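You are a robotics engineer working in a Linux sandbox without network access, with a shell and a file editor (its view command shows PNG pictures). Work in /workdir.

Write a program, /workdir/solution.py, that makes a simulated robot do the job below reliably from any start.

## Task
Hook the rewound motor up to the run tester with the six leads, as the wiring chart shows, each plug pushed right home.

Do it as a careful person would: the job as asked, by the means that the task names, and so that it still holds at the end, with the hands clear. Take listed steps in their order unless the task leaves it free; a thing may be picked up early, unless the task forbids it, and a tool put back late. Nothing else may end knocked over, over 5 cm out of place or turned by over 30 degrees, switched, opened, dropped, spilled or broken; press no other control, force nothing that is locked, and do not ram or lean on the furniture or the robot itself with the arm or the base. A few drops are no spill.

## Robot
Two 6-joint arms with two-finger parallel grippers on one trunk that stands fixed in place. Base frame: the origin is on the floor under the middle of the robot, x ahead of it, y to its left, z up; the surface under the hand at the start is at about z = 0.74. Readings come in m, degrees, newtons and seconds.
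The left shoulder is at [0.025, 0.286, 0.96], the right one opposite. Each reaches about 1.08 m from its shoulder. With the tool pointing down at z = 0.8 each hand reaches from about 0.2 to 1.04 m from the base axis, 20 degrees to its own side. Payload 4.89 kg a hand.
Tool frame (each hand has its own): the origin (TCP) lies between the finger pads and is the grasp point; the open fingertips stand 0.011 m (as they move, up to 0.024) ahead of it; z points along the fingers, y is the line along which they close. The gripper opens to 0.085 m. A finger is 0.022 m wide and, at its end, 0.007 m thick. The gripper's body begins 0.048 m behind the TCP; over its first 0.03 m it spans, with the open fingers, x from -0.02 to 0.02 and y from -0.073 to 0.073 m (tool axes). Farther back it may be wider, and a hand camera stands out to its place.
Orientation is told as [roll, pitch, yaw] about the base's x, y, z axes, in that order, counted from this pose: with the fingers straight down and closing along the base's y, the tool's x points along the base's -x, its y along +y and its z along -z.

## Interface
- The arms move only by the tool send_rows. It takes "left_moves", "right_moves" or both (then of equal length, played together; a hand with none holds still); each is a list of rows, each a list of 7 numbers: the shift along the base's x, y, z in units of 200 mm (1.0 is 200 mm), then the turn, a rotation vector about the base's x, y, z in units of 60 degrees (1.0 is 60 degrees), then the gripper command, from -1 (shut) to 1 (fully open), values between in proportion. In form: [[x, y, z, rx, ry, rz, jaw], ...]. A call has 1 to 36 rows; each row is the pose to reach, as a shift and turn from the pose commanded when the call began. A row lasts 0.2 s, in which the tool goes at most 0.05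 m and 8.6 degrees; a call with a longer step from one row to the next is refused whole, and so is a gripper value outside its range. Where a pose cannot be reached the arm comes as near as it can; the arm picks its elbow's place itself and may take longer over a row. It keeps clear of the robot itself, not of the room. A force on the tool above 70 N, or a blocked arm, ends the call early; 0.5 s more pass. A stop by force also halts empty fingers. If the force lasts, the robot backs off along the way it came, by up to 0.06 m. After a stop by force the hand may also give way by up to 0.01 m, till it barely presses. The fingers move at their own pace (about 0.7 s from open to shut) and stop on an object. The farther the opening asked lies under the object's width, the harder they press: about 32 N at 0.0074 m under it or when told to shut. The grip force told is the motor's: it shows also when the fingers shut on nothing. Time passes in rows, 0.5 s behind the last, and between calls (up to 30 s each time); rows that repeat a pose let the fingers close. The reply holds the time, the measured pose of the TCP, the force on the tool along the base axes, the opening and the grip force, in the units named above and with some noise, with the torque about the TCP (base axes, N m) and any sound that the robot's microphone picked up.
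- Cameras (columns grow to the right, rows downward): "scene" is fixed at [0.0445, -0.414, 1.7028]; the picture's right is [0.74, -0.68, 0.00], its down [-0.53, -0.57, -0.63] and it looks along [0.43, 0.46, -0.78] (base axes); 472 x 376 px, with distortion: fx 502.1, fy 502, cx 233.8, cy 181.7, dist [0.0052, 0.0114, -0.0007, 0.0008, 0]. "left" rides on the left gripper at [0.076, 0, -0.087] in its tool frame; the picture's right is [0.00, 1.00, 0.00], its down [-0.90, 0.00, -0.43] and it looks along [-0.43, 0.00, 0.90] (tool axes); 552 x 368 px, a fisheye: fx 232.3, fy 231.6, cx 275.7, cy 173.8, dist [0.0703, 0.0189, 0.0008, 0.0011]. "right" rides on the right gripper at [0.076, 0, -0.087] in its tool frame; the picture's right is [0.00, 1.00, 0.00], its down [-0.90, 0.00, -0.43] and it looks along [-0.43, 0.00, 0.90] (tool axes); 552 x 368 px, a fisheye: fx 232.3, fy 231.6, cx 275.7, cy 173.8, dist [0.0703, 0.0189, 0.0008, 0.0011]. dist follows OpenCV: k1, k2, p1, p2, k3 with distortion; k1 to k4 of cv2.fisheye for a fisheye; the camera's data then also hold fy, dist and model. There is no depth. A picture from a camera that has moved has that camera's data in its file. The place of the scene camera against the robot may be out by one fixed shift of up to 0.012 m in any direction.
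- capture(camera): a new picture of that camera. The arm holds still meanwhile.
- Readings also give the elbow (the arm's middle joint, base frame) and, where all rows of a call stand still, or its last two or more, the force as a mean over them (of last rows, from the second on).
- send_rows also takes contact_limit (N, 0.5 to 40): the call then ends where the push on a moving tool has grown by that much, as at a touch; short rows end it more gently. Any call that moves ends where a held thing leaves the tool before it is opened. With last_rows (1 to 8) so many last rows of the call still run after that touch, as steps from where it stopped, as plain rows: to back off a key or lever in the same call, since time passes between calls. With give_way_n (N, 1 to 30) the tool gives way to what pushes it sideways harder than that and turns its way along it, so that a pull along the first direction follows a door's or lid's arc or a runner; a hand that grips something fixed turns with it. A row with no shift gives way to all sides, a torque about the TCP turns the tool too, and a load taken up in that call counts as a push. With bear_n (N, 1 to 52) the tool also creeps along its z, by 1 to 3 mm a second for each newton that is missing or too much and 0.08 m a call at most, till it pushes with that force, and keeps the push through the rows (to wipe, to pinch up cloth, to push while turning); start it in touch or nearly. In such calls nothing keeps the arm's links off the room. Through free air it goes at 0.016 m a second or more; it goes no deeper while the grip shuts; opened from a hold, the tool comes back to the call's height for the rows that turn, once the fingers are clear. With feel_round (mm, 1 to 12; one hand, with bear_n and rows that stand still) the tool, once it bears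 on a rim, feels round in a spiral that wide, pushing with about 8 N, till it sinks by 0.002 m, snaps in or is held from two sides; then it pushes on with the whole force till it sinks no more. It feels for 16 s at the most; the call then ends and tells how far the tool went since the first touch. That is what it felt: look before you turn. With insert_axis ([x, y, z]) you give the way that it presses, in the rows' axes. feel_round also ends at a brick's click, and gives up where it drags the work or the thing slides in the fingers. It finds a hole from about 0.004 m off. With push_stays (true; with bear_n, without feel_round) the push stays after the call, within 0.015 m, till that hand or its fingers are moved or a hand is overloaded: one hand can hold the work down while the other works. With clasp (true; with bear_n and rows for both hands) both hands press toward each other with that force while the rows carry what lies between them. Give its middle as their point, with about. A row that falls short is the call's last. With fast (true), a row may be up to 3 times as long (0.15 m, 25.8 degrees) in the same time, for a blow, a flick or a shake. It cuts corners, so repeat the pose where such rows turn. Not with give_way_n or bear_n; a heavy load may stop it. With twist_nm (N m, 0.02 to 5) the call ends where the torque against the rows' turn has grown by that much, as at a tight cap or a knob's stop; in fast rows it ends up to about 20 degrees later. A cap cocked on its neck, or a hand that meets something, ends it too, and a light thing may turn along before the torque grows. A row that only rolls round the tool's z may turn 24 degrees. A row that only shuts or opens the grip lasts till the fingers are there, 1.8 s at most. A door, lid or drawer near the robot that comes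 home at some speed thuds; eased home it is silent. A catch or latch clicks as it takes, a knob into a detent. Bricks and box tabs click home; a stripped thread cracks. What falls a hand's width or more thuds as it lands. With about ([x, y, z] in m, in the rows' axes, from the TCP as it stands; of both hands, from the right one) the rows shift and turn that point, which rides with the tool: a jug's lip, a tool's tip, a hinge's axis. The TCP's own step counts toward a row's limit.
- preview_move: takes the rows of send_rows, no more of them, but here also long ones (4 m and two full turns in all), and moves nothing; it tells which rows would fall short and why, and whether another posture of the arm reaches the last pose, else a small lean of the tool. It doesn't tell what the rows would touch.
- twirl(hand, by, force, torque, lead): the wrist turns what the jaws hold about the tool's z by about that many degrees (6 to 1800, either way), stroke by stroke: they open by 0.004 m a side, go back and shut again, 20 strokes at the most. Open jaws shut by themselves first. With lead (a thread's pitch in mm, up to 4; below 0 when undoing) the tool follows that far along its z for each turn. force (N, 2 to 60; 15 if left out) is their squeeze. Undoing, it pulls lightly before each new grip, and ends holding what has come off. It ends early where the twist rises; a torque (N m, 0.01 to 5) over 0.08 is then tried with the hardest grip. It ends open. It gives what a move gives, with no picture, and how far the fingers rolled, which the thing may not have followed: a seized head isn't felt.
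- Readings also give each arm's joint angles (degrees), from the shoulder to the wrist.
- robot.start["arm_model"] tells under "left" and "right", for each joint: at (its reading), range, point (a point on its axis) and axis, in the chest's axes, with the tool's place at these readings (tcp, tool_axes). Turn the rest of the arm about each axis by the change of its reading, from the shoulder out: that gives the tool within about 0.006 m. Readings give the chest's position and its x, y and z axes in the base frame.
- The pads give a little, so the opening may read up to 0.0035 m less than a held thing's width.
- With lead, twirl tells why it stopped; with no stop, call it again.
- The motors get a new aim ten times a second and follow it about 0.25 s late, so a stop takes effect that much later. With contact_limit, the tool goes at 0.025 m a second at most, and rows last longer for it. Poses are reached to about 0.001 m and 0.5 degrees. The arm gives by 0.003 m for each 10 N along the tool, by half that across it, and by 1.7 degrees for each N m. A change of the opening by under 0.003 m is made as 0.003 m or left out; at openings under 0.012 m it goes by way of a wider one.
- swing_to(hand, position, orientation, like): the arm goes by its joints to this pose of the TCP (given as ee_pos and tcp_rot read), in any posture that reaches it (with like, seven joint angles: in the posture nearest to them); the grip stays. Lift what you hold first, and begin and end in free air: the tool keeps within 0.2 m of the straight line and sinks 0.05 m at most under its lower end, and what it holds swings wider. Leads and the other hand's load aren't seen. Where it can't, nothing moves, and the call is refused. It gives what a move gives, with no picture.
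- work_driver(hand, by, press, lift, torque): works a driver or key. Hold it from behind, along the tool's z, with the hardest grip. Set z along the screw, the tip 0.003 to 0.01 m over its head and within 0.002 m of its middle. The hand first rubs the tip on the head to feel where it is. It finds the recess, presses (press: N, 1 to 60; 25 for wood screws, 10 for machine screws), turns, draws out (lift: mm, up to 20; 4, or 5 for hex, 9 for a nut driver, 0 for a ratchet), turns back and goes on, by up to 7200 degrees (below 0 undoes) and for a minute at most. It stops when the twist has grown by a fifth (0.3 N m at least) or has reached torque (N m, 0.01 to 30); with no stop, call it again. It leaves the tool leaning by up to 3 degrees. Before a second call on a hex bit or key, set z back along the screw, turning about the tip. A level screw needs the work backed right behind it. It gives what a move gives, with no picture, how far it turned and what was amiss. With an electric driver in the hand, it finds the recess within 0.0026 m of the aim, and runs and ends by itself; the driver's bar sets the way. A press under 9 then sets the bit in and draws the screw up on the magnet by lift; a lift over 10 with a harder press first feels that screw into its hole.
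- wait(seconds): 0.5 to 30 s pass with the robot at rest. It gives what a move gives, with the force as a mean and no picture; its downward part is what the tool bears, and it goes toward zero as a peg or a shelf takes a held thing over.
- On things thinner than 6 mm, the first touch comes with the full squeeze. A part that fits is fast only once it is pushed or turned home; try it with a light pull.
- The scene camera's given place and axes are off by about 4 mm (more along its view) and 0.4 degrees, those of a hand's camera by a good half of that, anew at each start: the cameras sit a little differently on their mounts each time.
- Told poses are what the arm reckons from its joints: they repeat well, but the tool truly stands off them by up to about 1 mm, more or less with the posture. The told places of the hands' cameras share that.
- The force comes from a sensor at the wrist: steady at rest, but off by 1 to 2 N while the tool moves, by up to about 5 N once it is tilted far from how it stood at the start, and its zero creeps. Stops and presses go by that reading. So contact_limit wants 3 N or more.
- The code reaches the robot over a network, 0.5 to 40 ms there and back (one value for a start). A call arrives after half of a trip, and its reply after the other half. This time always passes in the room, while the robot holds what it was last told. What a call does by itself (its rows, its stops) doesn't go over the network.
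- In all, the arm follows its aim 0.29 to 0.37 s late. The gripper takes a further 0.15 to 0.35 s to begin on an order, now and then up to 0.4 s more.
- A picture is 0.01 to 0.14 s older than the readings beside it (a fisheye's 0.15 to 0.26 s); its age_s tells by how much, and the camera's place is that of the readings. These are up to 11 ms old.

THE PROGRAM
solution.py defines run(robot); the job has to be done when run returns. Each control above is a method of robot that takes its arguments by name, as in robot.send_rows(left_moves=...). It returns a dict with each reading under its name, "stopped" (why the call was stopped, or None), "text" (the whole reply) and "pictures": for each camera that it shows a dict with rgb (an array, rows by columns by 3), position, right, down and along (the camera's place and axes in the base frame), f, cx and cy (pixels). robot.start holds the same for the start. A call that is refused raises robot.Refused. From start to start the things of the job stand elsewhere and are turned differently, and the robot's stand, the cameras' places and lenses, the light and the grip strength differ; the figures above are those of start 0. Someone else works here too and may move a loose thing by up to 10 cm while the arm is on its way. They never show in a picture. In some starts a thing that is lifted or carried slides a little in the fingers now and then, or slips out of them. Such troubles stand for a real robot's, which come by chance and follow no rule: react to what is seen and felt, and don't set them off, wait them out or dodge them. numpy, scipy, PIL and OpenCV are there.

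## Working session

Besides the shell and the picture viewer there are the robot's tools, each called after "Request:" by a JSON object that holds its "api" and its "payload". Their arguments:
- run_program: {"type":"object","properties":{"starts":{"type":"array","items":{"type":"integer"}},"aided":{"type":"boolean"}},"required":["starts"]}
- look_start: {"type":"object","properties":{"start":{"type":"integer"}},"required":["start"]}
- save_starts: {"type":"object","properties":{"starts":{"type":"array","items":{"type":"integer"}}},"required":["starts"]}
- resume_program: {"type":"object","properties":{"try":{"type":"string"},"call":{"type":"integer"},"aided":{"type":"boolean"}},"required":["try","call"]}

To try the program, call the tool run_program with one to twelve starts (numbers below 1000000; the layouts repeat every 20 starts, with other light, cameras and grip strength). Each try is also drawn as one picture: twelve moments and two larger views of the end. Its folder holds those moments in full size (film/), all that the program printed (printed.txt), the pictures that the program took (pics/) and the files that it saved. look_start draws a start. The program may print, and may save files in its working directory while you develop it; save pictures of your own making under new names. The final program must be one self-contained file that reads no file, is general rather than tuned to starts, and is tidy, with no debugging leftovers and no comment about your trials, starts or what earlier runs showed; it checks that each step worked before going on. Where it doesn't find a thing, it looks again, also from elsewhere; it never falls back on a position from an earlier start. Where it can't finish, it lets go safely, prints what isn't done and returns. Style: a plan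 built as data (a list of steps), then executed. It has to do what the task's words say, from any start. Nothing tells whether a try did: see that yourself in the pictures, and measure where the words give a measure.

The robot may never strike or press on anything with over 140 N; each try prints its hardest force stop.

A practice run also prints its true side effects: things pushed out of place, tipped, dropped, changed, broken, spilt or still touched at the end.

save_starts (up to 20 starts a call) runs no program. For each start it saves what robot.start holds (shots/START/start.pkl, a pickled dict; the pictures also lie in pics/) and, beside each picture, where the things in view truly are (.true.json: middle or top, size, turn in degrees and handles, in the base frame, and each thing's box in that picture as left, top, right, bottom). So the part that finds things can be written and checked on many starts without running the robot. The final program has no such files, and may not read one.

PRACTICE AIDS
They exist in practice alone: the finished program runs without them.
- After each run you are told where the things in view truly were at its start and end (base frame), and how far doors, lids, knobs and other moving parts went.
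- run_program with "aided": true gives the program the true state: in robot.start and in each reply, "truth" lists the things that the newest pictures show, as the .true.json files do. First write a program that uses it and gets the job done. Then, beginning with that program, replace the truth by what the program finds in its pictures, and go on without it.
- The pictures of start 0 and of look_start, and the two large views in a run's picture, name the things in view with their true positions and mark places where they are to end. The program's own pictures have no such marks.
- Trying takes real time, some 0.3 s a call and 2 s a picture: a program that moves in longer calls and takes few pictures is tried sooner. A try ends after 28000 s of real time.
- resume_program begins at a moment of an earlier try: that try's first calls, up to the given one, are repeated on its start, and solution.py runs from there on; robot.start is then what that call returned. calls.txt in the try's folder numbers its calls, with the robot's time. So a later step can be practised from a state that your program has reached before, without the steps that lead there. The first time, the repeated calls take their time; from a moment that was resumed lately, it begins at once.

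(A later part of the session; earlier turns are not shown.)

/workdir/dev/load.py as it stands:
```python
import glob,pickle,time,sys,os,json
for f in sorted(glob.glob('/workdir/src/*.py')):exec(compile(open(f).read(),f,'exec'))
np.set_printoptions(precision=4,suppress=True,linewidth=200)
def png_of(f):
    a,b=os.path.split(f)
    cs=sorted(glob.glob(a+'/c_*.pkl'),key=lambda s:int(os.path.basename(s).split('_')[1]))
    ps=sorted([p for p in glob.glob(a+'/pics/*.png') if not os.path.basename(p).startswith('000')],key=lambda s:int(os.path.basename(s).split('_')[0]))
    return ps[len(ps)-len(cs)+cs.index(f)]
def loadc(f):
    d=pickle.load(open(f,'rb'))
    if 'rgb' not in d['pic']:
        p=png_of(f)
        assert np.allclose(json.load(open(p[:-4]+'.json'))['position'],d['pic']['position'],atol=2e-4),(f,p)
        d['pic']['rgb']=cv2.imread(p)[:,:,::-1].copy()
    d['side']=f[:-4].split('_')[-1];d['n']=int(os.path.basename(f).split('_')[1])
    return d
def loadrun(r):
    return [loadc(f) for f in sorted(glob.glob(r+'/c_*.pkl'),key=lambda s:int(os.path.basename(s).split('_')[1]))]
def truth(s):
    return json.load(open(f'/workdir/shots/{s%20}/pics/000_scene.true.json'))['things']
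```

```bash
cd /workdir; cat src/55_bench.py src/70_plan.py dev/hooks.py; cat src/30_plugs.py
```

```text
# ---------------------------------------------------------------- keeping track of what lies on the bench

NARROW = 0.021
GROUND = Grid((0.1, 1.0), (-0.8, 0.8), TABLE + PLUG_RADIUS, 0.005)
# Where to look for a lost plug, from the point midway between the devices.
SWEEP = ((-0.13, -0.44), (-0.15, -0.24), (-0.15, -0.04), (-0.15, 0.16), (0.05, -0.42), (-0.15, 0.36), (0.04, 0.4),
         (0.02, 0.0))
# From where a device is looked at once plugs stand in it: (azimuth, tilt) of the hand.
LOOKS = {"motor": ((30, 12), (100, 12), (170, 12)), "tester": ((0, 35), (-50, 25), (50, 25))}


class Bench(Cell):
    """Looking: where the devices stand and where the leads lie."""

    def __init__(self, robot):
        super().__init__(robot)
        self.loose = {lead: [] for lead in LEADS}
        self.last_seen = {}
        self.searches = 0
        self.lying = {colour: np.zeros(GROUND.shape, bool) for colour in COLOURS}

    def survey(self):
        """Find both devices, measure how the hands' cameras sit, and note where the leads lie."""
        for hand in self.hands.values():
            hand.set_opening(NARROW)
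        views = []
        for x, y in ((0.46, 0.21), (0.62, 0.27), (0.78, 0.21), (0.40, 0.4), (0.62, 0.16)):
            self.travel({hand: Pose(np.array([x, y * side, 1.04]), facing(180, 0))
                         for hand, side in zip(self.hands.values(), (1, -1))})
            views += [(hand.side, self.look(hand)) for hand in self.hands.values()]
            found = {name: locate_device(name, [view for _, view in views]) for name in MODELS if len(views) > 2}
            if found and all(found.values()):
                break
        else:
            raise Setback("the motor or the tester is not to be seen")
        self.devices, overviews = found, list(views)
        for hand in self.hands.values():
            views += [(hand.side, view) for view in self.circle_devices(hand)]
        mounts, self.devices = calibrate(self.devices, [
            (side, name, sighting) for side, view in views for name, device in self.devices.items()
            for sighting in find_discs(view, device, 0.009)])
        for side, mount in mounts.items():
            self.hands[side].mount = mount
        log("mounts", mounts, {n: d.pose for n, d in self.devices.items()})
        flats = [Flat(view.remounted(mounts[side]), view.position, 0.36, self.devices.values())
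                 for side, view in overviews]
        for flat in reversed(flats):
            self.note_cords(flat)
        self.sort_plugs(flats)
        log("loose", {k: [(p.centre[:2], round(p.azimuth), round(p.score, 2)) for p in v] for k, v in self.loose.items()})

    def circle_devices(self, hand):
        """Close views of both devices from several sides."""
        motor, tester = self.devices["motor"], self.devices["tester"]
        panel, face = motor.point(0, 0, motor.model.height), tester.point(-0.06, 0, tester.model.height)
        side = 1 if hand.side == "left" else -1
        stations = [(face, 0.17, tester.pose[2], 40), (face, 0.2, tester.pose[2] + 60 * side, 25),
                    (panel, 0.17, 30 * side, 12), (panel, 0.17, 100 * side, 12), (panel, 0.18, 180, 5)]
        self.park(self.other(hand))
        for target, distance, azimuth, tilt in stations:
            pose = viewpoint(target, distance, facing(azimuth, tilt))
            if self.room_at(hand, pose) > 0.02:
                self.travel({hand: pose})
                yield self.look(hand)

    def on_bench(self, points):
        x, y, _ = np.moveaxis(points - self.middle(), -1, 0)
        return (-0.32 < x) & (x < 0.17) & (np.abs(y) < 0.66)

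    def sort_plugs(self, flats):
        """Give each lead the plugs of its colour that lie together; of like leads, the right one comes first."""
        for colour in COLOURS:
            plugs = distinct([plug for flat in flats for plug in flat.plugs(colour) if self.on_bench(plug.centre)], 0.011)
            leads, groups = [lead for lead in LEADS if LEADS[lead].colour == colour], []
            while plugs and len(groups) < len(leads):
                near = [np.linalg.norm(plug.centre - plugs[0].centre) < 0.15 for plug in plugs]
                groups.append([plug for plug, close in zip(plugs, near) if close][:2])
                plugs = [plug for plug, close in zip(plugs, near) if not close]
            self.loose.update(zip(leads, sorted(groups, key=lambda group: group[0].centre[1])))

    def note_cords(self, flat):
        points = GROUND.points()
        seen = flat.grid.read(flat.seen.astype(np.float32), points) > 0.9
        for colour, lying in self.lying.items():
            lying[seen] = flat.grid.read(cv2.dilate(flat.maps[colour], flat.grid.disc(0.005)), points)[seen] > 0.5

    def note_plugs(self, lead, flat):
        """Bring the lead's known loose plugs up to date with a view; returns those that it shows."""
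        eye, colour = flat.view.position, LEADS[lead].colour
        taken = [self.devices[name].socket(socket) - 0.016 * self.devices[name].inward for name, socket in self.plugged
                 if MODELS[name].sockets[socket][2] == colour]
        taken += [plug.centre for other in LEADS if other != lead for plug in self.loose[other] if plug.colour == colour]
        shown = [plug for plug in flat.plugs(colour) if self.on_bench(plug.centre) and plug.score > 0.75
                 and all(np.linalg.norm(np.cross(unit(plug.centre - eye), point - eye)) > 0.018 for point in taken)]
        unseen = [plug for plug in self.loose[lead] if not flat.shows(plug.centre)]
        self.loose[lead] = distinct(shown + unseen, 0.011)[:2 - len(self.plugged_ends(lead))]
        log("shown", lead, [(p.centre[:2], round(p.azimuth), round(p.score, 2)) for p in flat.plugs(colour)])
        return [plug for plug in self.loose[lead] if any(plug is other for other in shown)]

    def plugged_ends(self, lead):
        return [name for name in MODELS if (name, getattr(LEADS[lead], name)) in self.plugged]

    def vantage(self, hand, point, azimuth):
        """A pose from which the hand sees the point from straight above, or None."""
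        poses = (viewpoint(point, distance, facing(azimuth + change, 12))
                 for change in (0, 30, -30, 60, -60, 100, -100, 140, -140, 180) for distance in (0.23, 0.28, 0.34))
        return next((pose for pose in poses if self.room_at(hand, pose, cords=True) > 0.02), None)

    def viewer(self, point, azimuth):
        """A hand that can look down on the point, or None."""
        hands = sorted(self.hands.values(), key=lambda hand: (hand.side == "left") == (point[1] < self.middle()[1] + 0.12))
        return next((hand for hand in hands if self.vantage(hand, point, azimuth)), None)

    def inspect(self, hand, point, azimuth):
        """A flat view of the bench round the point."""
        pose = self.vantage(hand, point, azimuth)
        if pose is None:
            raise Setback("a place on the bench cannot be looked at")
        self.park(self.other(hand))
        self.travel({hand: pose}, height=pose.position[2])
        flat = Flat(self.look(hand), point, 0.16, self.devices.values())
        self.note_cords(flat)
        return flat

    def search(self, lead):
        """Look for the lead's loose plugs where it was last seen, then all over the bench; returns whether one shows."""
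        places = [self.middle() + (x, y, PLUG_RADIUS) for x, y in SWEEP]
        if lead in self.last_seen:
            last = np.r_[self.last_seen[lead][:2], GROUND.z]
            places = [last] + sorted(places, key=lambda place: np.linalg.norm(place - last))
        self.searches += 1
        azimuth = 90 * (self.searches % 2)
        for place in places:
            viewer = self.viewer(place, azimuth)
            if viewer and self.note_plugs(lead, self.inspect(viewer, place, azimuth)):
                return True
        return False

    def free_bench(self, lead):
        """A map of the distance from the cords of other colours."""
        others = np.any([lying for colour, lying in self.lying.items() if colour != LEADS[lead].colour], axis=0)
        return cv2.distanceTransform((~others).astype(np.uint8), cv2.DIST_L2, 5) * GROUND.step

    def bare_cord(self, lead, avoid):
        """The spot where the lead's cord lies most in the open, away from the spots to avoid; or None."""
        lying = self.lying[LEADS[lead].colour] & self.on_bench(GROUND.points())
        points = GROUND.points()[lying]
        worth = np.minimum(self.free_bench(lead)[lying], 0.04)
        worth += 0.4 * np.min([np.minimum(device.distance(points), 0.1) for device in self.devices.values()], axis=0)
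        worth -= 0.15 * np.linalg.norm((points - self.last_seen.get(lead, self.middle()))[:, :2], axis=1)
        for spot, radius in avoid:
            worth[np.linalg.norm((points - spot)[:, :2], axis=1) < radius] = -np.inf
        return points[np.argmax(worth)] if np.isfinite(worth).any() else None

    def free_discs(self, device, views):
        return [sighting for view in views for sighting in find_discs(view, device, 0.009)
                if (device.name, sighting[1]) not in self.plugged]

    def correct(self, hand, name):
        """Correct a device's place by what the hand sees of its free sockets now; returns whether it sees any."""
        device = self.devices[name]
        sightings = self.free_discs(device, [self.look(hand)])
        self.devices[name], agreeing = fit_device(device, sightings, 0.5)
        log("recheck", [s[1] for s in sightings], agreeing, (self.devices[name].pose - device.pose) * (1000, 1000, 1))
        return agreeing > 0

    def check(self, hand, name):
        """Look at a device's free sockets; unless they are where expected, find its place anew from several sides."""
        device, views = self.devices[name], []
        target = device.point(0, 0, device.model.height) - 0.03 * device.inward * (1, 1, 0)
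        for azimuth, tilt in LOOKS[name]:
            poses = (viewpoint(target, distance, facing(azimuth, tilt)) for distance in (0.25, 0.29))
            pose = next((pose for pose in poses if self.room_at(hand, pose, cords=True) > 0.02), None)
            if pose:
                self.park(self.other(hand))
                self.travel({hand: pose}, height=pose.position[2])
                views.append(self.look(hand))
                sightings = self.free_discs(device, views)
                fitted, agreeing = fit_device(device, sightings, 0.2)
                log("check", name, [s[1] for s in sightings], agreeing, (fitted.pose - device.pose) * (1000, 1000, 1))
                if agreeing and max(np.linalg.norm(fitted.socket(s[1]) - device.socket(s[1])) for s in sightings) < 0.002:
                    return
        if views:
            self.devices[name] = fitted if agreeing >= 2 else locate_device(name, views) or device


# ---------------------------------------------------------------- the plan

# Each step is a method of the job, its arguments, and how often it is tried. The tester's sockets are filled from
# left to right, so that no cord on its way to the motor crosses a socket that is still free.
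Step = namedtuple("Step", "action arguments tries")
PLAN = [
    Step("survey", (), 2),
    *(Step(action, (lead,), 7) for lead in LEADS for action in ("plug_tester", "plug_motor")),
    Step("withdraw", (), 2),
]


def perform(job, step):
    """Try a step until it works; returns None, or else what went wrong last."""
    trouble = None
    for _ in range(step.tries):
        try:
            log("=====", step.action, *step.arguments)
            getattr(job, step.action)(*step.arguments)
            return None
        except Exception as setback:
            trouble = setback
            log("SETBACK", step.arguments, setback, "" if isinstance(setback, Setback) else "CRASH " + repr(__import__("traceback").format_exc()))
            job.robot.capture(camera="scene")
        try:
            job.recover(*step.arguments)
        except Exception as setback:
            trouble = setback
            log("SETBACK in recover", setback, "" if isinstance(setback, Setback) else "CRASH " + repr(__import__("traceback").format_exc()))
    return trouble


def execute(job, plan):
    for step in plan:
        trouble = perform(job, step)
        if trouble:
            print("Not done: %s %s: %s" % (step.action, " ".join(step.arguments), trouble))
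        if trouble and not job.devices:
            return


def run(robot):
    execute(Job(robot), PLAN)

# ---- dev hooks
import time, pickle, sys
_T0=time.time();_LOG=open('log.txt','w');_N=[0,0,0.]
def log(*a):
    _LOG.write(f'[{time.time()-_T0:5.0f}s c{_N[0]} t={_N[2]}] '+' '.join(str(x) for x in a)+'\n');_LOG.flush()
np.set_printoptions(precision=4,suppress=True,linewidth=200)
class Spy:
    def __init__(s,r): s.r=r;s.start=r.start;s.Refused=r.Refused;s.last=r.start
    def __getattr__(s,n):
        f=getattr(s.r,n)
        def g(**k):
            r=f(**k);_N[0]+=1
            if 't' in r:_N[2]=r['t'];s.last=r
            if n=='capture':
                c=k['camera'];p=dict(r['pictures'][c]);log('cap',c)
                p.pop('rgb');pickle.dump(dict(pic=p,last={a:b for a,b in s.last.items() if a!='pictures'},state=_STATE()),open(f'c_{_N[0]:03d}_{c}.pkl','wb'))
            else:
                hs=[h for h in('left','right') if h+'_moves' in k]
                x=' '.join(f"{h[0].upper()}{len(k[h+'_moves'])} p={r[h+'_ee_pos']} r={r[h+'_tcp_rot']} F={r[h+'_ft_force']} o={r[h+'_opening']}" for h in hs if h+'_ee_pos' in r)
                ex=[l[:160] for l in r['text'].split('\n') if not l.startswith(('left_','right_','chest','t:','left joints','right joints'))]
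                log(' ',n[:4],x,{a:b for a,b in k.items() if 'moves' not in a and a!='insert_axis'} or '',ex or '')
            return r
        return g
_CELL=[None]
def _STATE():
    c=_CELL[0]
    if c is None:return None
    return dict(mounts={s:h.mount for s,h in c.hands.items()},devices={n:d.pose for n,d in c.devices.items()},plugged=list(c.plugged),holds={s:(h.hold.tilt,h.hold.back,h.hold.tip) for s,h in c.hands.items() if h.hold},loose={k:[tuple(p) for p in v] for k,v in getattr(c,'loose',{}).items()})
_ci=Cell.__init__
def _init(s,robot,*a,**k): _ci(s,robot,*a,**k);_CELL[0]=s
Cell.__init__=_init


# ---------------------------------------------------------------- finding plugs and cords

# A lying plug: the middle of its body, the way its pin points, and how well it matched.
Plug = namedtuple("Plug", "colour centre azimuth score")


def distinct(plugs, apart):
    """The best of the sightings, each plug once."""
    kept = []
    for plug in sorted(plugs, key=lambda plug: -plug.score):
        offsets = [(plug.centre - other.centre) @ np.array([heading(other.azimuth) / 2, heading(other.azimuth + 90)]).T
                   for other in kept]
        if all(np.linalg.norm(offset) > apart for offset in offsets):
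            kept.append(plug)
    return kept


def plug_outline():
    """Sample points round a plug (along and across, from its body's middle), and how far it covers each."""
    along, across = (a.ravel() for a in np.meshgrid(np.arange(-12, 11) * 0.002, np.arange(-8, 9) * 0.00125))
    off_pin = (along < BODY / 2) | (np.abs(across) > 0.003)
    along, across = along[off_pin], across[off_pin]

    def box(back, front, half_width):
        inside = np.minimum(np.minimum(along - back, front - along), half_width - np.abs(across))
        return np.clip(0.5 + inside / 0.0035, 0, 1)

    return along, across, np.maximum(box(-BODY / 2, BODY / 2, PLUG_RADIUS), box(-1, 0, 0.0035))


ALONG, ACROSS, COVER = plug_outline()
SPINE = (np.abs(ALONG) < 0.011) & (np.abs(ACROSS) < 0.002)
FLANKS = [(np.abs(ALONG) < 0.011) & (np.abs(ACROSS - side) < 0.0005) for side in (-0.00375, 0.00375)]


class Flat:
    """A view laid flat at the height of a lying plug, with a map of each lead colour."""

    def __init__(self, view, centre, half, devices, step=0.001, z=TABLE + PLUG_RADIUS):
        self.view = view
        self.grid = grid = Grid((centre[0] - half, centre[0] + half), (centre[1] - half, centre[1] + half), z, step)
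        points = grid.points()
        self.rgb = view.sample(points)
        self.seen = cv2.resize(self.in_sight(points[1::3, 1::3], devices).astype(np.uint8), grid.shape[::-1]) > 0
        white, self.bench = self.whiteness()
        self.maps = {"white": white}
        for colour, tint in tints(self.rgb).items():
            tint = np.clip(tint, 0, 1) * self.seen
            self.maps[colour] = tint - cv2.morphologyEx(grid.blur(tint, 0.001), cv2.MORPH_OPEN, grid.disc(0.035))
        self.busy = (np.max(list(self.maps.values()), axis=0) > 0.45).astype(np.float32)

    def in_sight(self, points, devices):
        """Which of the points show in the picture, covered neither by the gripper nor by a device."""
        column, row = np.moveaxis(self.view.project(points) - (self.view.picture["cx"], self.view.picture["cy"]), -1, 0)
        sight = points - self.view.position
        seen = ((row > 3 - self.view.picture["cy"]) & (row < 14 + 0.45 * np.maximum(np.abs(column) - 60, 0))
                & (np.hypot(column, row) < 260) & (-sight[..., 2] > 0.58 * np.linalg.norm(sight, axis=-1)))
        for device in devices:
            seen &= ~device.hides(points, self.view.position)
        return seen

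    def whiteness(self):
        """How white each place is against the bench round it, and where the bench is."""
        light = self.rgb.min(-1)
        grey = self.seen & (np.ptp(self.rgb, axis=-1) < 0.14 * light)
        if grey.sum() < 100:
            return np.zeros_like(light), grey
        grey &= light > 0.5 * np.median(light[grey])
        share = self.grid.blur(grey.astype(np.float32), 0.012)
        filled = np.where(grey, light, self.grid.blur(light * grey, 0.012) / (share + 1e-9))
        ground = cv2.medianBlur(np.clip(filled, 0, 255).astype(np.uint8), int(0.05 / self.grid.step) | 1) + np.float32(0)
        span = np.maximum(np.minimum(0.4 * ground, 0.75 * (250 - ground)), 25)
        bench = share > 0.4 * self.grid.blur(self.seen.astype(np.float32), 0.012)
        return np.clip((light - ground) / span, 0, 1.2) * (bench & self.seen), bench

    def match(self, colour, poses):
        """How well a plug at each pose (x, y, azimuth) explains the colour's map, up to 1."""
        x, y, angle = poses[:, :1], poses[:, 1:2], np.radians(poses[:, 2:])
        points = np.stack([x + ALONG * np.cos(angle) - ACROSS * np.sin(angle),
                           y + ALONG * np.sin(angle) + ACROSS * np.cos(angle)], -1)
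        values = self.grid.read(self.maps[colour], points)
        flanks = np.minimum(*(values[:, flank].mean(1) for flank in FLANKS))
        stoutness = flanks / np.maximum(values[:, SPINE].mean(1), 0.7)
        values -= values.mean(1, keepdims=True)
        likeness = values @ unit(COVER - COVER.mean()) / np.sqrt((values ** 2).sum(1) + 0.005 * len(COVER))
        return likeness * np.clip(stoutness / 0.7, 0.1, 1)

    def refine(self, colour, pose):
        moves = np.stack(np.meshgrid(*[(-1, 0, 1)] * 3), -1).reshape(-1, 3)
        for size in (2, 2, 1, 1, 1, 0.5, 0.5, 0.25, 0.25):
            poses = pose + moves * size * (0.001, 0.001, 3)
            scores = self.match(colour, poses)
            pose = poses[np.argmax(scores)]
        return pose, scores.max()

    def cord_behind(self, colour, pose):
        """How plainly a cord leaves the tail of a plug at that pose."""
        tail = np.r_[pose[:2], 0] - heading(pose[2]) * (BODY / 2 + TAIL / 2)
        rays = np.array([tail - np.outer(np.arange(0.008, 0.026, 0.003), heading(pose[2] + bend))
                         for bend in range(-30, 31, 5)])
        return np.minimum(self.grid.read(self.maps[colour], rays), 0.5).mean(1).max() / 0.5

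    def plugs(self, colour):
        """The lying plugs of that colour, best first."""
        grid, found = self.grid, []
        solid = grid.blur(self.maps[colour], 0.003)
        peaks = (solid > 0.3) & (solid == cv2.dilate(solid, grid.disc(0.012))) & self.bench
        rows, columns = np.nonzero(peaks)
        shifts = np.arange(-3, 4) * 0.003
        trials = np.stack(np.meshgrid(shifts, shifts, np.arange(0, 360, 15)), -1).reshape(-1, 3)
        for i in np.argsort(-solid[rows, columns])[:24]:
            poses = trials + np.r_[grid.point(columns[i], rows[i])[:2], 0]
            scores = self.match(colour, poses)
            if scores.max() < 0.5:
                continue
            along_best = np.abs(wrap(poses[:, 2] - poses[np.argmax(scores), 2])) < 90
            for way in (along_best, ~along_best):
                pose, score = self.refine(colour, poses[np.argmax(scores * way)])
                score *= 0.75 + 0.25 * self.cord_behind(colour, pose)
                found.append(Plug(colour, np.r_[pose[:2], grid.z], wrap(pose[2]), float(score)))
        return distinct([plug for plug in found if plug.score > 0.65], 0.01)

    def cords(self, colour):
        """Straight stretches of cord of that colour with free bench on both sides, told as if they were plugs."""
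        ridge, found = self.grid.blur(self.maps[colour], 0.001), []
        points = self.grid.points()[(ridge > 0.5) & self.bench][::9]
        for azimuth in range(0, 180, 15) if len(points) else ():
            along = points[:, None] + np.outer(np.arange(-0.012, 0.0121, 0.004), heading(azimuth))
            beside = [self.grid.read(self.busy + ~self.seen, along + side * gap * heading(azimuth + 90))
                      for side in (-1, 1) for gap in (0.007, 0.011, 0.015, 0.019)]
            scores = self.grid.read(ridge, along).min(1) - 4 * np.mean(beside, axis=(0, 2))
            found += [Plug(colour, point, azimuth, score) for point, score in zip(points, scores) if score > 0.35]
        return distinct(found, 0.012)

    def shows(self, point):
        """Whether the point and the bench close round it are in the view."""
        ring = point + 0.03 * np.array([heading(angle) for angle in range(0, 360, 45)])
        return self.grid.read(self.seen.astype(np.float32), ring).min() > 0.5

    def clutter(self, plug, hold, skew, opening):
        """How much lies where the fingers would come down beside the plug, and their best shift sideways."""
        ahead, across = heading(plug.azimuth + skew), heading(plug.azimuth + skew + 90)
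        spot = plug.centre + (BODY / 2 - hold.back) * heading(plug.azimuth)
        reach = opening / 2 + 0.009
        u, v = (a.reshape(-1, 1) for a in np.meshgrid(np.arange(-0.009, 0.0091, 0.0015), np.arange(-reach, reach, 0.001)))
        amounts = []
        for aside in (0, -0.002, 0.002, -0.0033, 0.0033):
            points = spot + u * ahead + (v + aside) * across
            beside = np.abs((points - plug.centre) @ heading(plug.azimuth + 90)) > PLUG_RADIUS + 0.0025
            amounts.append((self.grid.read(self.busy, points[beside]).sum() / 50 + 20 * abs(aside), aside))
        return min(amounts)
```

```bash
cd /workdir; cat dev/e12.py; echo ------; cat tmp/x.py; echo ------; cat dev/res.py; echo -----; cat tmp/b.py; echo ----; cat tmp/ncw.py; echo
```

```text
def rep(j,name,socket,tag):
    h=j.worker;d=j.devices[name]
    print(tag,((h.tip()-d.socket(socket))@d.axes*1000).round(1),(h.force-h.idle).round(0),'SNAP' if j.snapped else '',round(h.opening*1000,1),_N[2])
def about(h,pose,rv):
    tip=pose.position+pose.rotation@h.hold.tip;R=turn(rv)@pose.rotation
    return Pose(tip-R@h.hold.tip,R)
------
def probe(j,h,R):
    p=h.pose;y=p.rotation[:,1];f=[]
    for s in (1,-1):
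        j.play({h:[shifted(p,s*.002*y)]*2});f.append(h.force@y)
    j.play({h:[p]});print('probe',np.round(f,1))
def run(robot):
    j=restore(robot);h=j.worker;name,socket='tester','PE';d=j.devices[name];R=lambda t:rep(j,name,socket,t)
    R('start');base=h.pose;under=base.rotation@h.hold.under
    for off in (0,-3,3,6):
        j.move(h,shifted(h.pose,-.006*d.inward),shifted(base,off*.001*under),step=.012,rest=2);h.pose=h.measured
        r=j.play({h:[h.pose]*2},bear_n=10,feel_round=2,insert_axis=d.inward.tolist());R('feel %d %s'%(off,'sank' in r['text']));j.look(h)
        probe(j,h,R)
        if j.depth(name,socket)>.005:break
    j.press(name,socket,15);R('press');j.look(h)
    probe(j,h,R)
    for k in range(3):
        j.play({h:[shifted(h.pose,-.0015*d.inward)]*2});R('pull')
------
# res.py run call : writes tmp/state.py with restore(robot) -> Job in the state of the last picture up to that call
import sys,glob,pickle,os,numpy as np
r,n=sys.argv[1],int(sys.argv[2])
fs=[f for f in glob.glob(f'/workdir/runs/{r}/c_*.pkl') if int(os.path.basename(f).split('_')[1])<=n]
f=max(fs,key=lambda s:int(os.path.basename(s).split('_')[1]));st=pickle.load(open(f,'rb'))['state']
def L(x):
    if isinstance(x,np.ndarray):return x.tolist()
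    if isinstance(x,np.generic):return x.item()
    if isinstance(x,dict):return {k:L(v) for k,v in x.items()}
    if isinstance(x,(list,tuple)):return type(x)(L(v) for v in x)
    return x
open('/workdir/tmp/state.py','w').write(f'''
def restore(robot):
    st={L(st)!r}
    _N[0]={n}
    j=Job(Spy(robot))
    for s,m in st['mounts'].items():j.hands[s].mount=np.array(m)
    j.devices={{n:Device(n,*p) for n,p in st['devices'].items()}}
    for k in st['plugged']:j.plugged.add(tuple(k))
    for s,h in st['holds'].items():
        j.hands[s].hold=Hold(h[0],h[1]);j.hands[s].hold.tip=np.array(h[2]);j.hands[s].set_opening(0)
    j.loose={{k:[Plug(p[0],np.array(p[1]),*p[2:]) for p in v] for k,v in st['loose'].items()}}
    return j
''')
print(f)
-----
exec(open('/workdir/tmp/ncw.py').read().split("if __name__")[0])
import re
j=job_at('017_start40',499);h=j.worker;j.devices={};j.plugged=set()
out=pickle.load(open('runs/020_start0/prev.pkl','rb'));C=Counter();OK=[];B=[]
for qs,t in out:
    m=re.search(r'row (\d+): ([^;]*);',t)
    C[m[2] if m else t[:40]]+=1
    k=int(m[1])-1 if m else 36
    OK+=list(qs[:k])
    if m:B.append((m[2],qs[k],qs[k-1]))
print(C);print([t for _,t in out if 'row ' in t and 'every' not in t][0])
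pickle.dump((OK,B),open('tmp/body.pkl','wb'))
for r,q,q0 in sorted(B,key=lambda b:b[0]):
    b=h.arm.balls(q);idx=[*range(18),-4,-2,-1];lo=b[idx]
    plate=np.linalg.norm(np.maximum(lo[:,[0,2]]-(.16,.80),0),axis=1)-lo[:,3];i=plate.argmin()
    up=np.linalg.norm(lo[:,None,:3]-b[18:23,:3],axis=2)-lo[:,None,3]-.07
    base=np.hypot(*(lo[:,:2]-h.arm.points[0][:2]).T)-lo[:,3]+np.maximum(lo[:,2]-1.03,0)
    fore=(np.linalg.norm(b[:18,None,:3]-b[23:30,:3],axis=2)-b[:18,None,3]-.06)
    print(r[-12:],np.degrees(q).round().astype(int),'cl %.0f'%(1000*j.clearance(h,q)),'plate %.0f'%(plate[i]*1000),idx[i],lo[i,:3].round(2),'upper %.0f'%(up.min()*1000),'base %.0f'%(base.min()*1000),'fore %.0f'%(fore.min()*1000))
----
exec(open('/workdir/dev/load.py').read())
def log(*a):pass
def job_at(run,n):
    f=glob.glob(f'/workdir/runs/{run}/c_{n:03d}_*.pkl')[0];d=pickle.load(open(f,'rb'));st=d['state']
    s=int(run.split('start')[1])
    class R:start=pickle.load(open(f'/workdir/shots/{s%20}/start.pkl','rb'))
    j=Job(R);j.devices={n:Device(n,*p) for n,p in st['devices'].items()};j.plugged=set(map(tuple,st['plugged']))
    for h in j.hands.values():h.read(d['last']);h.pose=h.measured
    j.loose={k:[Plug(*p) for p in v] for k,v in st['loose'].items()}
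    return j
if __name__=='__main__':
  for run,n in (('017_start30',94),('017_start34',528)):
    j=job_at(run,n);h=j.helper;o=j.worker
    print(run,h.pose.position,np.degrees(h.joints).round(),o.pose.position,np.degrees(o.joints).round(),h.parking.position,h.arm.inverse(h.parking))
    oth=o.arm.balls(o.joints)
    for line in list(j.routes(h,h.parking,TABLE+.25))[:22:3]:
        q=h.joints;g=[j.clearance(h,q,oth,cords=True)]
        for p in line:
            q=h.arm.inverse(p,q)
            if q is None:break
            g.append(j.clearance(h,q,oth,cords=True))
        print(len(g),(np.array(g)*1000).round())
```

```bash
cd /workdir; cat tmp/sim.py; cat tmp/all.sh; cat tmp/n.py; cat dev/ins.py; cat dev/lg.py; nproc
```

```text
# offline kinematic dry run of the plan
exec(open('/workdir/dev/load.py').read())
L=pickle.load(open('/workdir/tmp/lay.pkl','rb'))
VERB=os.environ.get('V');OUT=[]
def log(*a):
    if VERB or a[0]=='SETBACK':OUT.append(' '.join(str(x) for x in a))
class Refused(Exception):pass
class Fake:
    Refused=Refused
    def __init__(s,n):
        s.start=pickle.load(open(f'/workdir/shots/{n%20}/start.pkl','rb'));s.t=0
        s.h={k:Hand(s,k) for k in('left','right')};s.o={k:.085 for k in s.h};s.job=None;s.mingap=(9,'')
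    def capture(s,**k):pass
    def send_rows(s,**k):
        n=0
        for sd,h in s.h.items():
            rows=k.get(sd+'_moves')
            if not rows:continue
            n=len(rows);p0=h.pose;last=np.zeros(6)
            for r in rows:
                r=np.array(r);d=r[:6]-last;last=r[:6]
                if np.linalg.norm(d[:3])*.2>.05 or np.linalg.norm(d[3:])*60>11:OUT.append(f'LONG ROW {s.step} {d}')
                h.pose=Pose(p0.position+r[:3]*.2,turn(np.radians(r[3:6]*60))@p0.rotation)
                q=h.arm.inverse(h.pose,h.joints)
                if q is None:OUT.append(f'UNREACH {sd} {s.step} {sys._getframe(2).f_code.co_name} {sys._getframe(3).f_code.co_name} {h.pose.position} {np.degrees(h.joints).round()}');break
                h.joints=q
            s.o[sd]=max((r[6]+1)/2*.085,.011)
        s.t+=n*.2+.5
        r={'stopped':None,'text':''}
        for sd,h in s.h.items():
            r[sd+'_ee_pos']=h.pose.position;r[sd+'_tcp_rot']=Rotation.from_matrix(h.pose.rotation@TOOL_DOWN).as_euler('xyz',degrees=True)
            a=np.zeros(7);a[JOINTS]=np.degrees(h.joints);r[sd+'_joint angles']=a;r[sd+'_ft_force']=[0,0,0];r[sd+'_opening']=s.o[sd]
        return r
class F:
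    def clutter(s,*a):return 0,0
def locate_device(*a):return None
class Dry(Job):
    def look(s,h):pass
    def survey(s):
        s.devices={n:Device(n,*p) for n,p in L[s.n%20][0].items()};s.loose={k:[Plug(*p) for p in v] for k,v in L[s.n%20][1].items()}
        if s.n>=20:s.mix()
        for h in s.hands.values():h.set_opening(NARROW);s.park(h)
    def mix(s):
        g=np.random.default_rng(s.n);mid=lambda i:np.mean([L[i][0][n][:2] for n in MODELS],axis=0)
        m=np.r_[mid(g.integers(20))[0],mid(g.integers(20))[1]]+g.uniform(-.015,.015,2)
        for n in MODELS:
            i=g.integers(20);p=np.array(L[i][0][n]);p[:2]+=m-mid(i);p[2]+=g.uniform(-3,3);s.devices[n]=Device(n,*p)
        for k in LEADS:
            i=g.integers(20);s.loose[k]=[Plug(p[0],p[1]+np.r_[m-mid(i),0],p[2]+g.uniform(-8,8),p[3]) for p in L[i][1][k]]
        global AZ
        AZ=g.uniform(-25,25)
    def inspect(s,hand,point,az):
        pose=s.vantage(hand,point,az)
        if pose is None:raise Setback('no vantage')
        s.park(s.other(hand));s.travel({hand:pose},height=pose.position[2]);return F()
    def note_plugs(s,lead,flat):
        s.loose[lead]=[p._replace(azimuth=p.azimuth+(AZ if p.score==.76 and p.azimuth==-90 else 0)) for p in s.loose[lead]];return s.loose[lead]
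    def bring_out(s,lead):OUT.append('bring '+lead);return Job.bring_out(s,lead)
    def correct(s,*a):return True
    def tow(s,lead):OUT.append("TOW "+lead);raise Setback("tow")
    def free_discs(s,*a):return []
    def lower(s,h,pose):s.move(h,pose);return 0
    def drive_home(s,*a):pass
    def start_pin(s,name,socket,spin):
        s.snapped=True
        h=s.worker;s.move(h,h.hold.entering(s.devices[name],socket,spin,PIN+.008));s.regrip(h.hold.from_behind());s.move(h,shifted(h.pose,-.008*s.devices[name].inward));s.robot.t+=18;return True
exec(open("/workdir/tmp/sim_diag.py").read())
AZ=float(os.environ.get('AZ',0))
if __name__=='__main__':
  for n in [int(a) for a in sys.argv[1:]] or range(20):
    t0=time.time();r=Fake(n);j=Dry(r);j.n=n;OUT.clear()
    for st in PLAN:
        r.step=(st.action,st.arguments)
        try:getattr(j,st.action)(*st.arguments)
        except Setback as e:
            OUT.append(f'SETBACK {r.step} {e} in {[f.name for f in __import__("traceback").extract_tb(e.__traceback__)][1:]}');j.recover()
            if st.arguments:j.plugged.add((st.action[5:],getattr(LEADS[st.arguments[0]],st.action[5:])))
    print(n,'sim %.0f s, cpu %.0f s'%(r.t,time.time()-t0),[o[6:] for o in OUT if o.startswith('bring')],*['\n   '+o[:200] for o in [o for o in OUT if not o.startswith('bring')][:int(os.environ.get('N',6))]])
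cd /workdir; a=${1:-0}; n=${2:-10}; (python tmp/sim.py $(seq $a $((a+n-1))) > tmp/o1.txt 2>&1 &  python tmp/sim.py $(seq $((a+n)) $((a+2*n-1))) > tmp/o2.txt 2>&1; wait); cat tmp/o1.txt tmp/o2.txt | sed "s/'_clearest', 'clearest'//; s/there is no clear way/NCW/; s/array//g; s/ sim [0-9]* s, cpu [0-9]* s//; s/'second white'/w2/g; s/'first white'/w1/g; s/'//g" | awk '/^[0-9]/{printf "%s ",$0;next}{print "\n"$0}'
NSTEPS=13
# insertion statistics: ins.py run
import sys,re,glob,numpy as np
for f in sorted(glob.glob(f'/workdir/runs/{sys.argv[1]}*/log.txt')):
    print('##',f.split('/')[3]);cur=None;L=[]
    for l in open(f):
        m=re.match(r'\[ *\d+s c(\d+) t=([\d.]+)\] +(.*)',l)
        if not m:continue
        x=m[3];t=float(m[2])
        if '=====' in x:name=' '.join(x.split()[1:])[5:];rc=''
        if x.startswith('grasp'):g=re.search(r'tilt (\d+) spin (\S+) skew (\S+)',x).groups()
        if x.startswith('recheck'):rc=re.sub(r"[\[\]',]|recheck \w+",'',re.sub(r'(\.\d)\d+',r'\1',x));rc=re.sub(' +',' ',rc)
        if 'feel_round' in x:
            w=re.search(r'first touch: \[(.*?)\]',x);cur=dict(c=m[1],n=name,g=g,dt=t-tp,w=(np.array(eval(w[1]))*1000).round(1) if w else None,ok='sank' in x,tips=[],rc=rc,snap=None,o=[]);L.append(cur)
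        if cur and x.startswith('tip'):
            v=[float(a) for a in re.findall(r'-?\d+\.?\d*',x)];cur['tips'].append(v)
        if cur and 'heard: snap' in x and cur['snap'] is None:cur['snap']=len(cur['tips'])
        tp=t
    for c in L:
        T=np.array(c['tips']) if c['tips'] else None;ax=0 if 'tester' in c['n'] else 2
        print(c['c'],c['n'][:14].ljust(14),'t%s s%s k%s'%c['g'],'feel %2.0fs'%c['dt'],'ok' if c['ok'] else 'NO',T[0,:3] if T is not None else c['w'],
              '' if T is None else 'Fmax %.0f end %.1f'%(T[:,3].max(),abs(T[-1,ax])),'' if c['snap'] is not None else 'NOSNAP','|',c['rc'] if len(sys.argv)>2 else '')
# compact log view: lg.py run from to
import sys,re
a,b=int(sys.argv[2]),int(sys.argv[3]);prev=None
for l in open(f'/workdir/runs/{sys.argv[1]}/log.txt'):
    m=re.match(r'\[ *\d+s c(\d+) t=([\d.]+)\] +(.*)',l)
    if not m or not a<=int(m[1])<=b:continue
    x=m[3]
    x=re.sub(r'np\.float\d+\(([^)]*)\)',r'\1',x);x=re.sub(r'; the commanded pose[^"\']*','',x)
    x=x.replace('the force on the tool changed by as much as was asked','LIMIT').replace('stopped in row','row').replace('contact_limit','cl').replace('array','').replace(', ',' ').replace('send ','')
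    x=re.sub(r'(\d\.\d{4})\d+',r'\1',x);x=re.sub(r' \((left|right) hand\)','',x)
    if x!=prev:print(m[1],x[:230])
    prev=x
2
```

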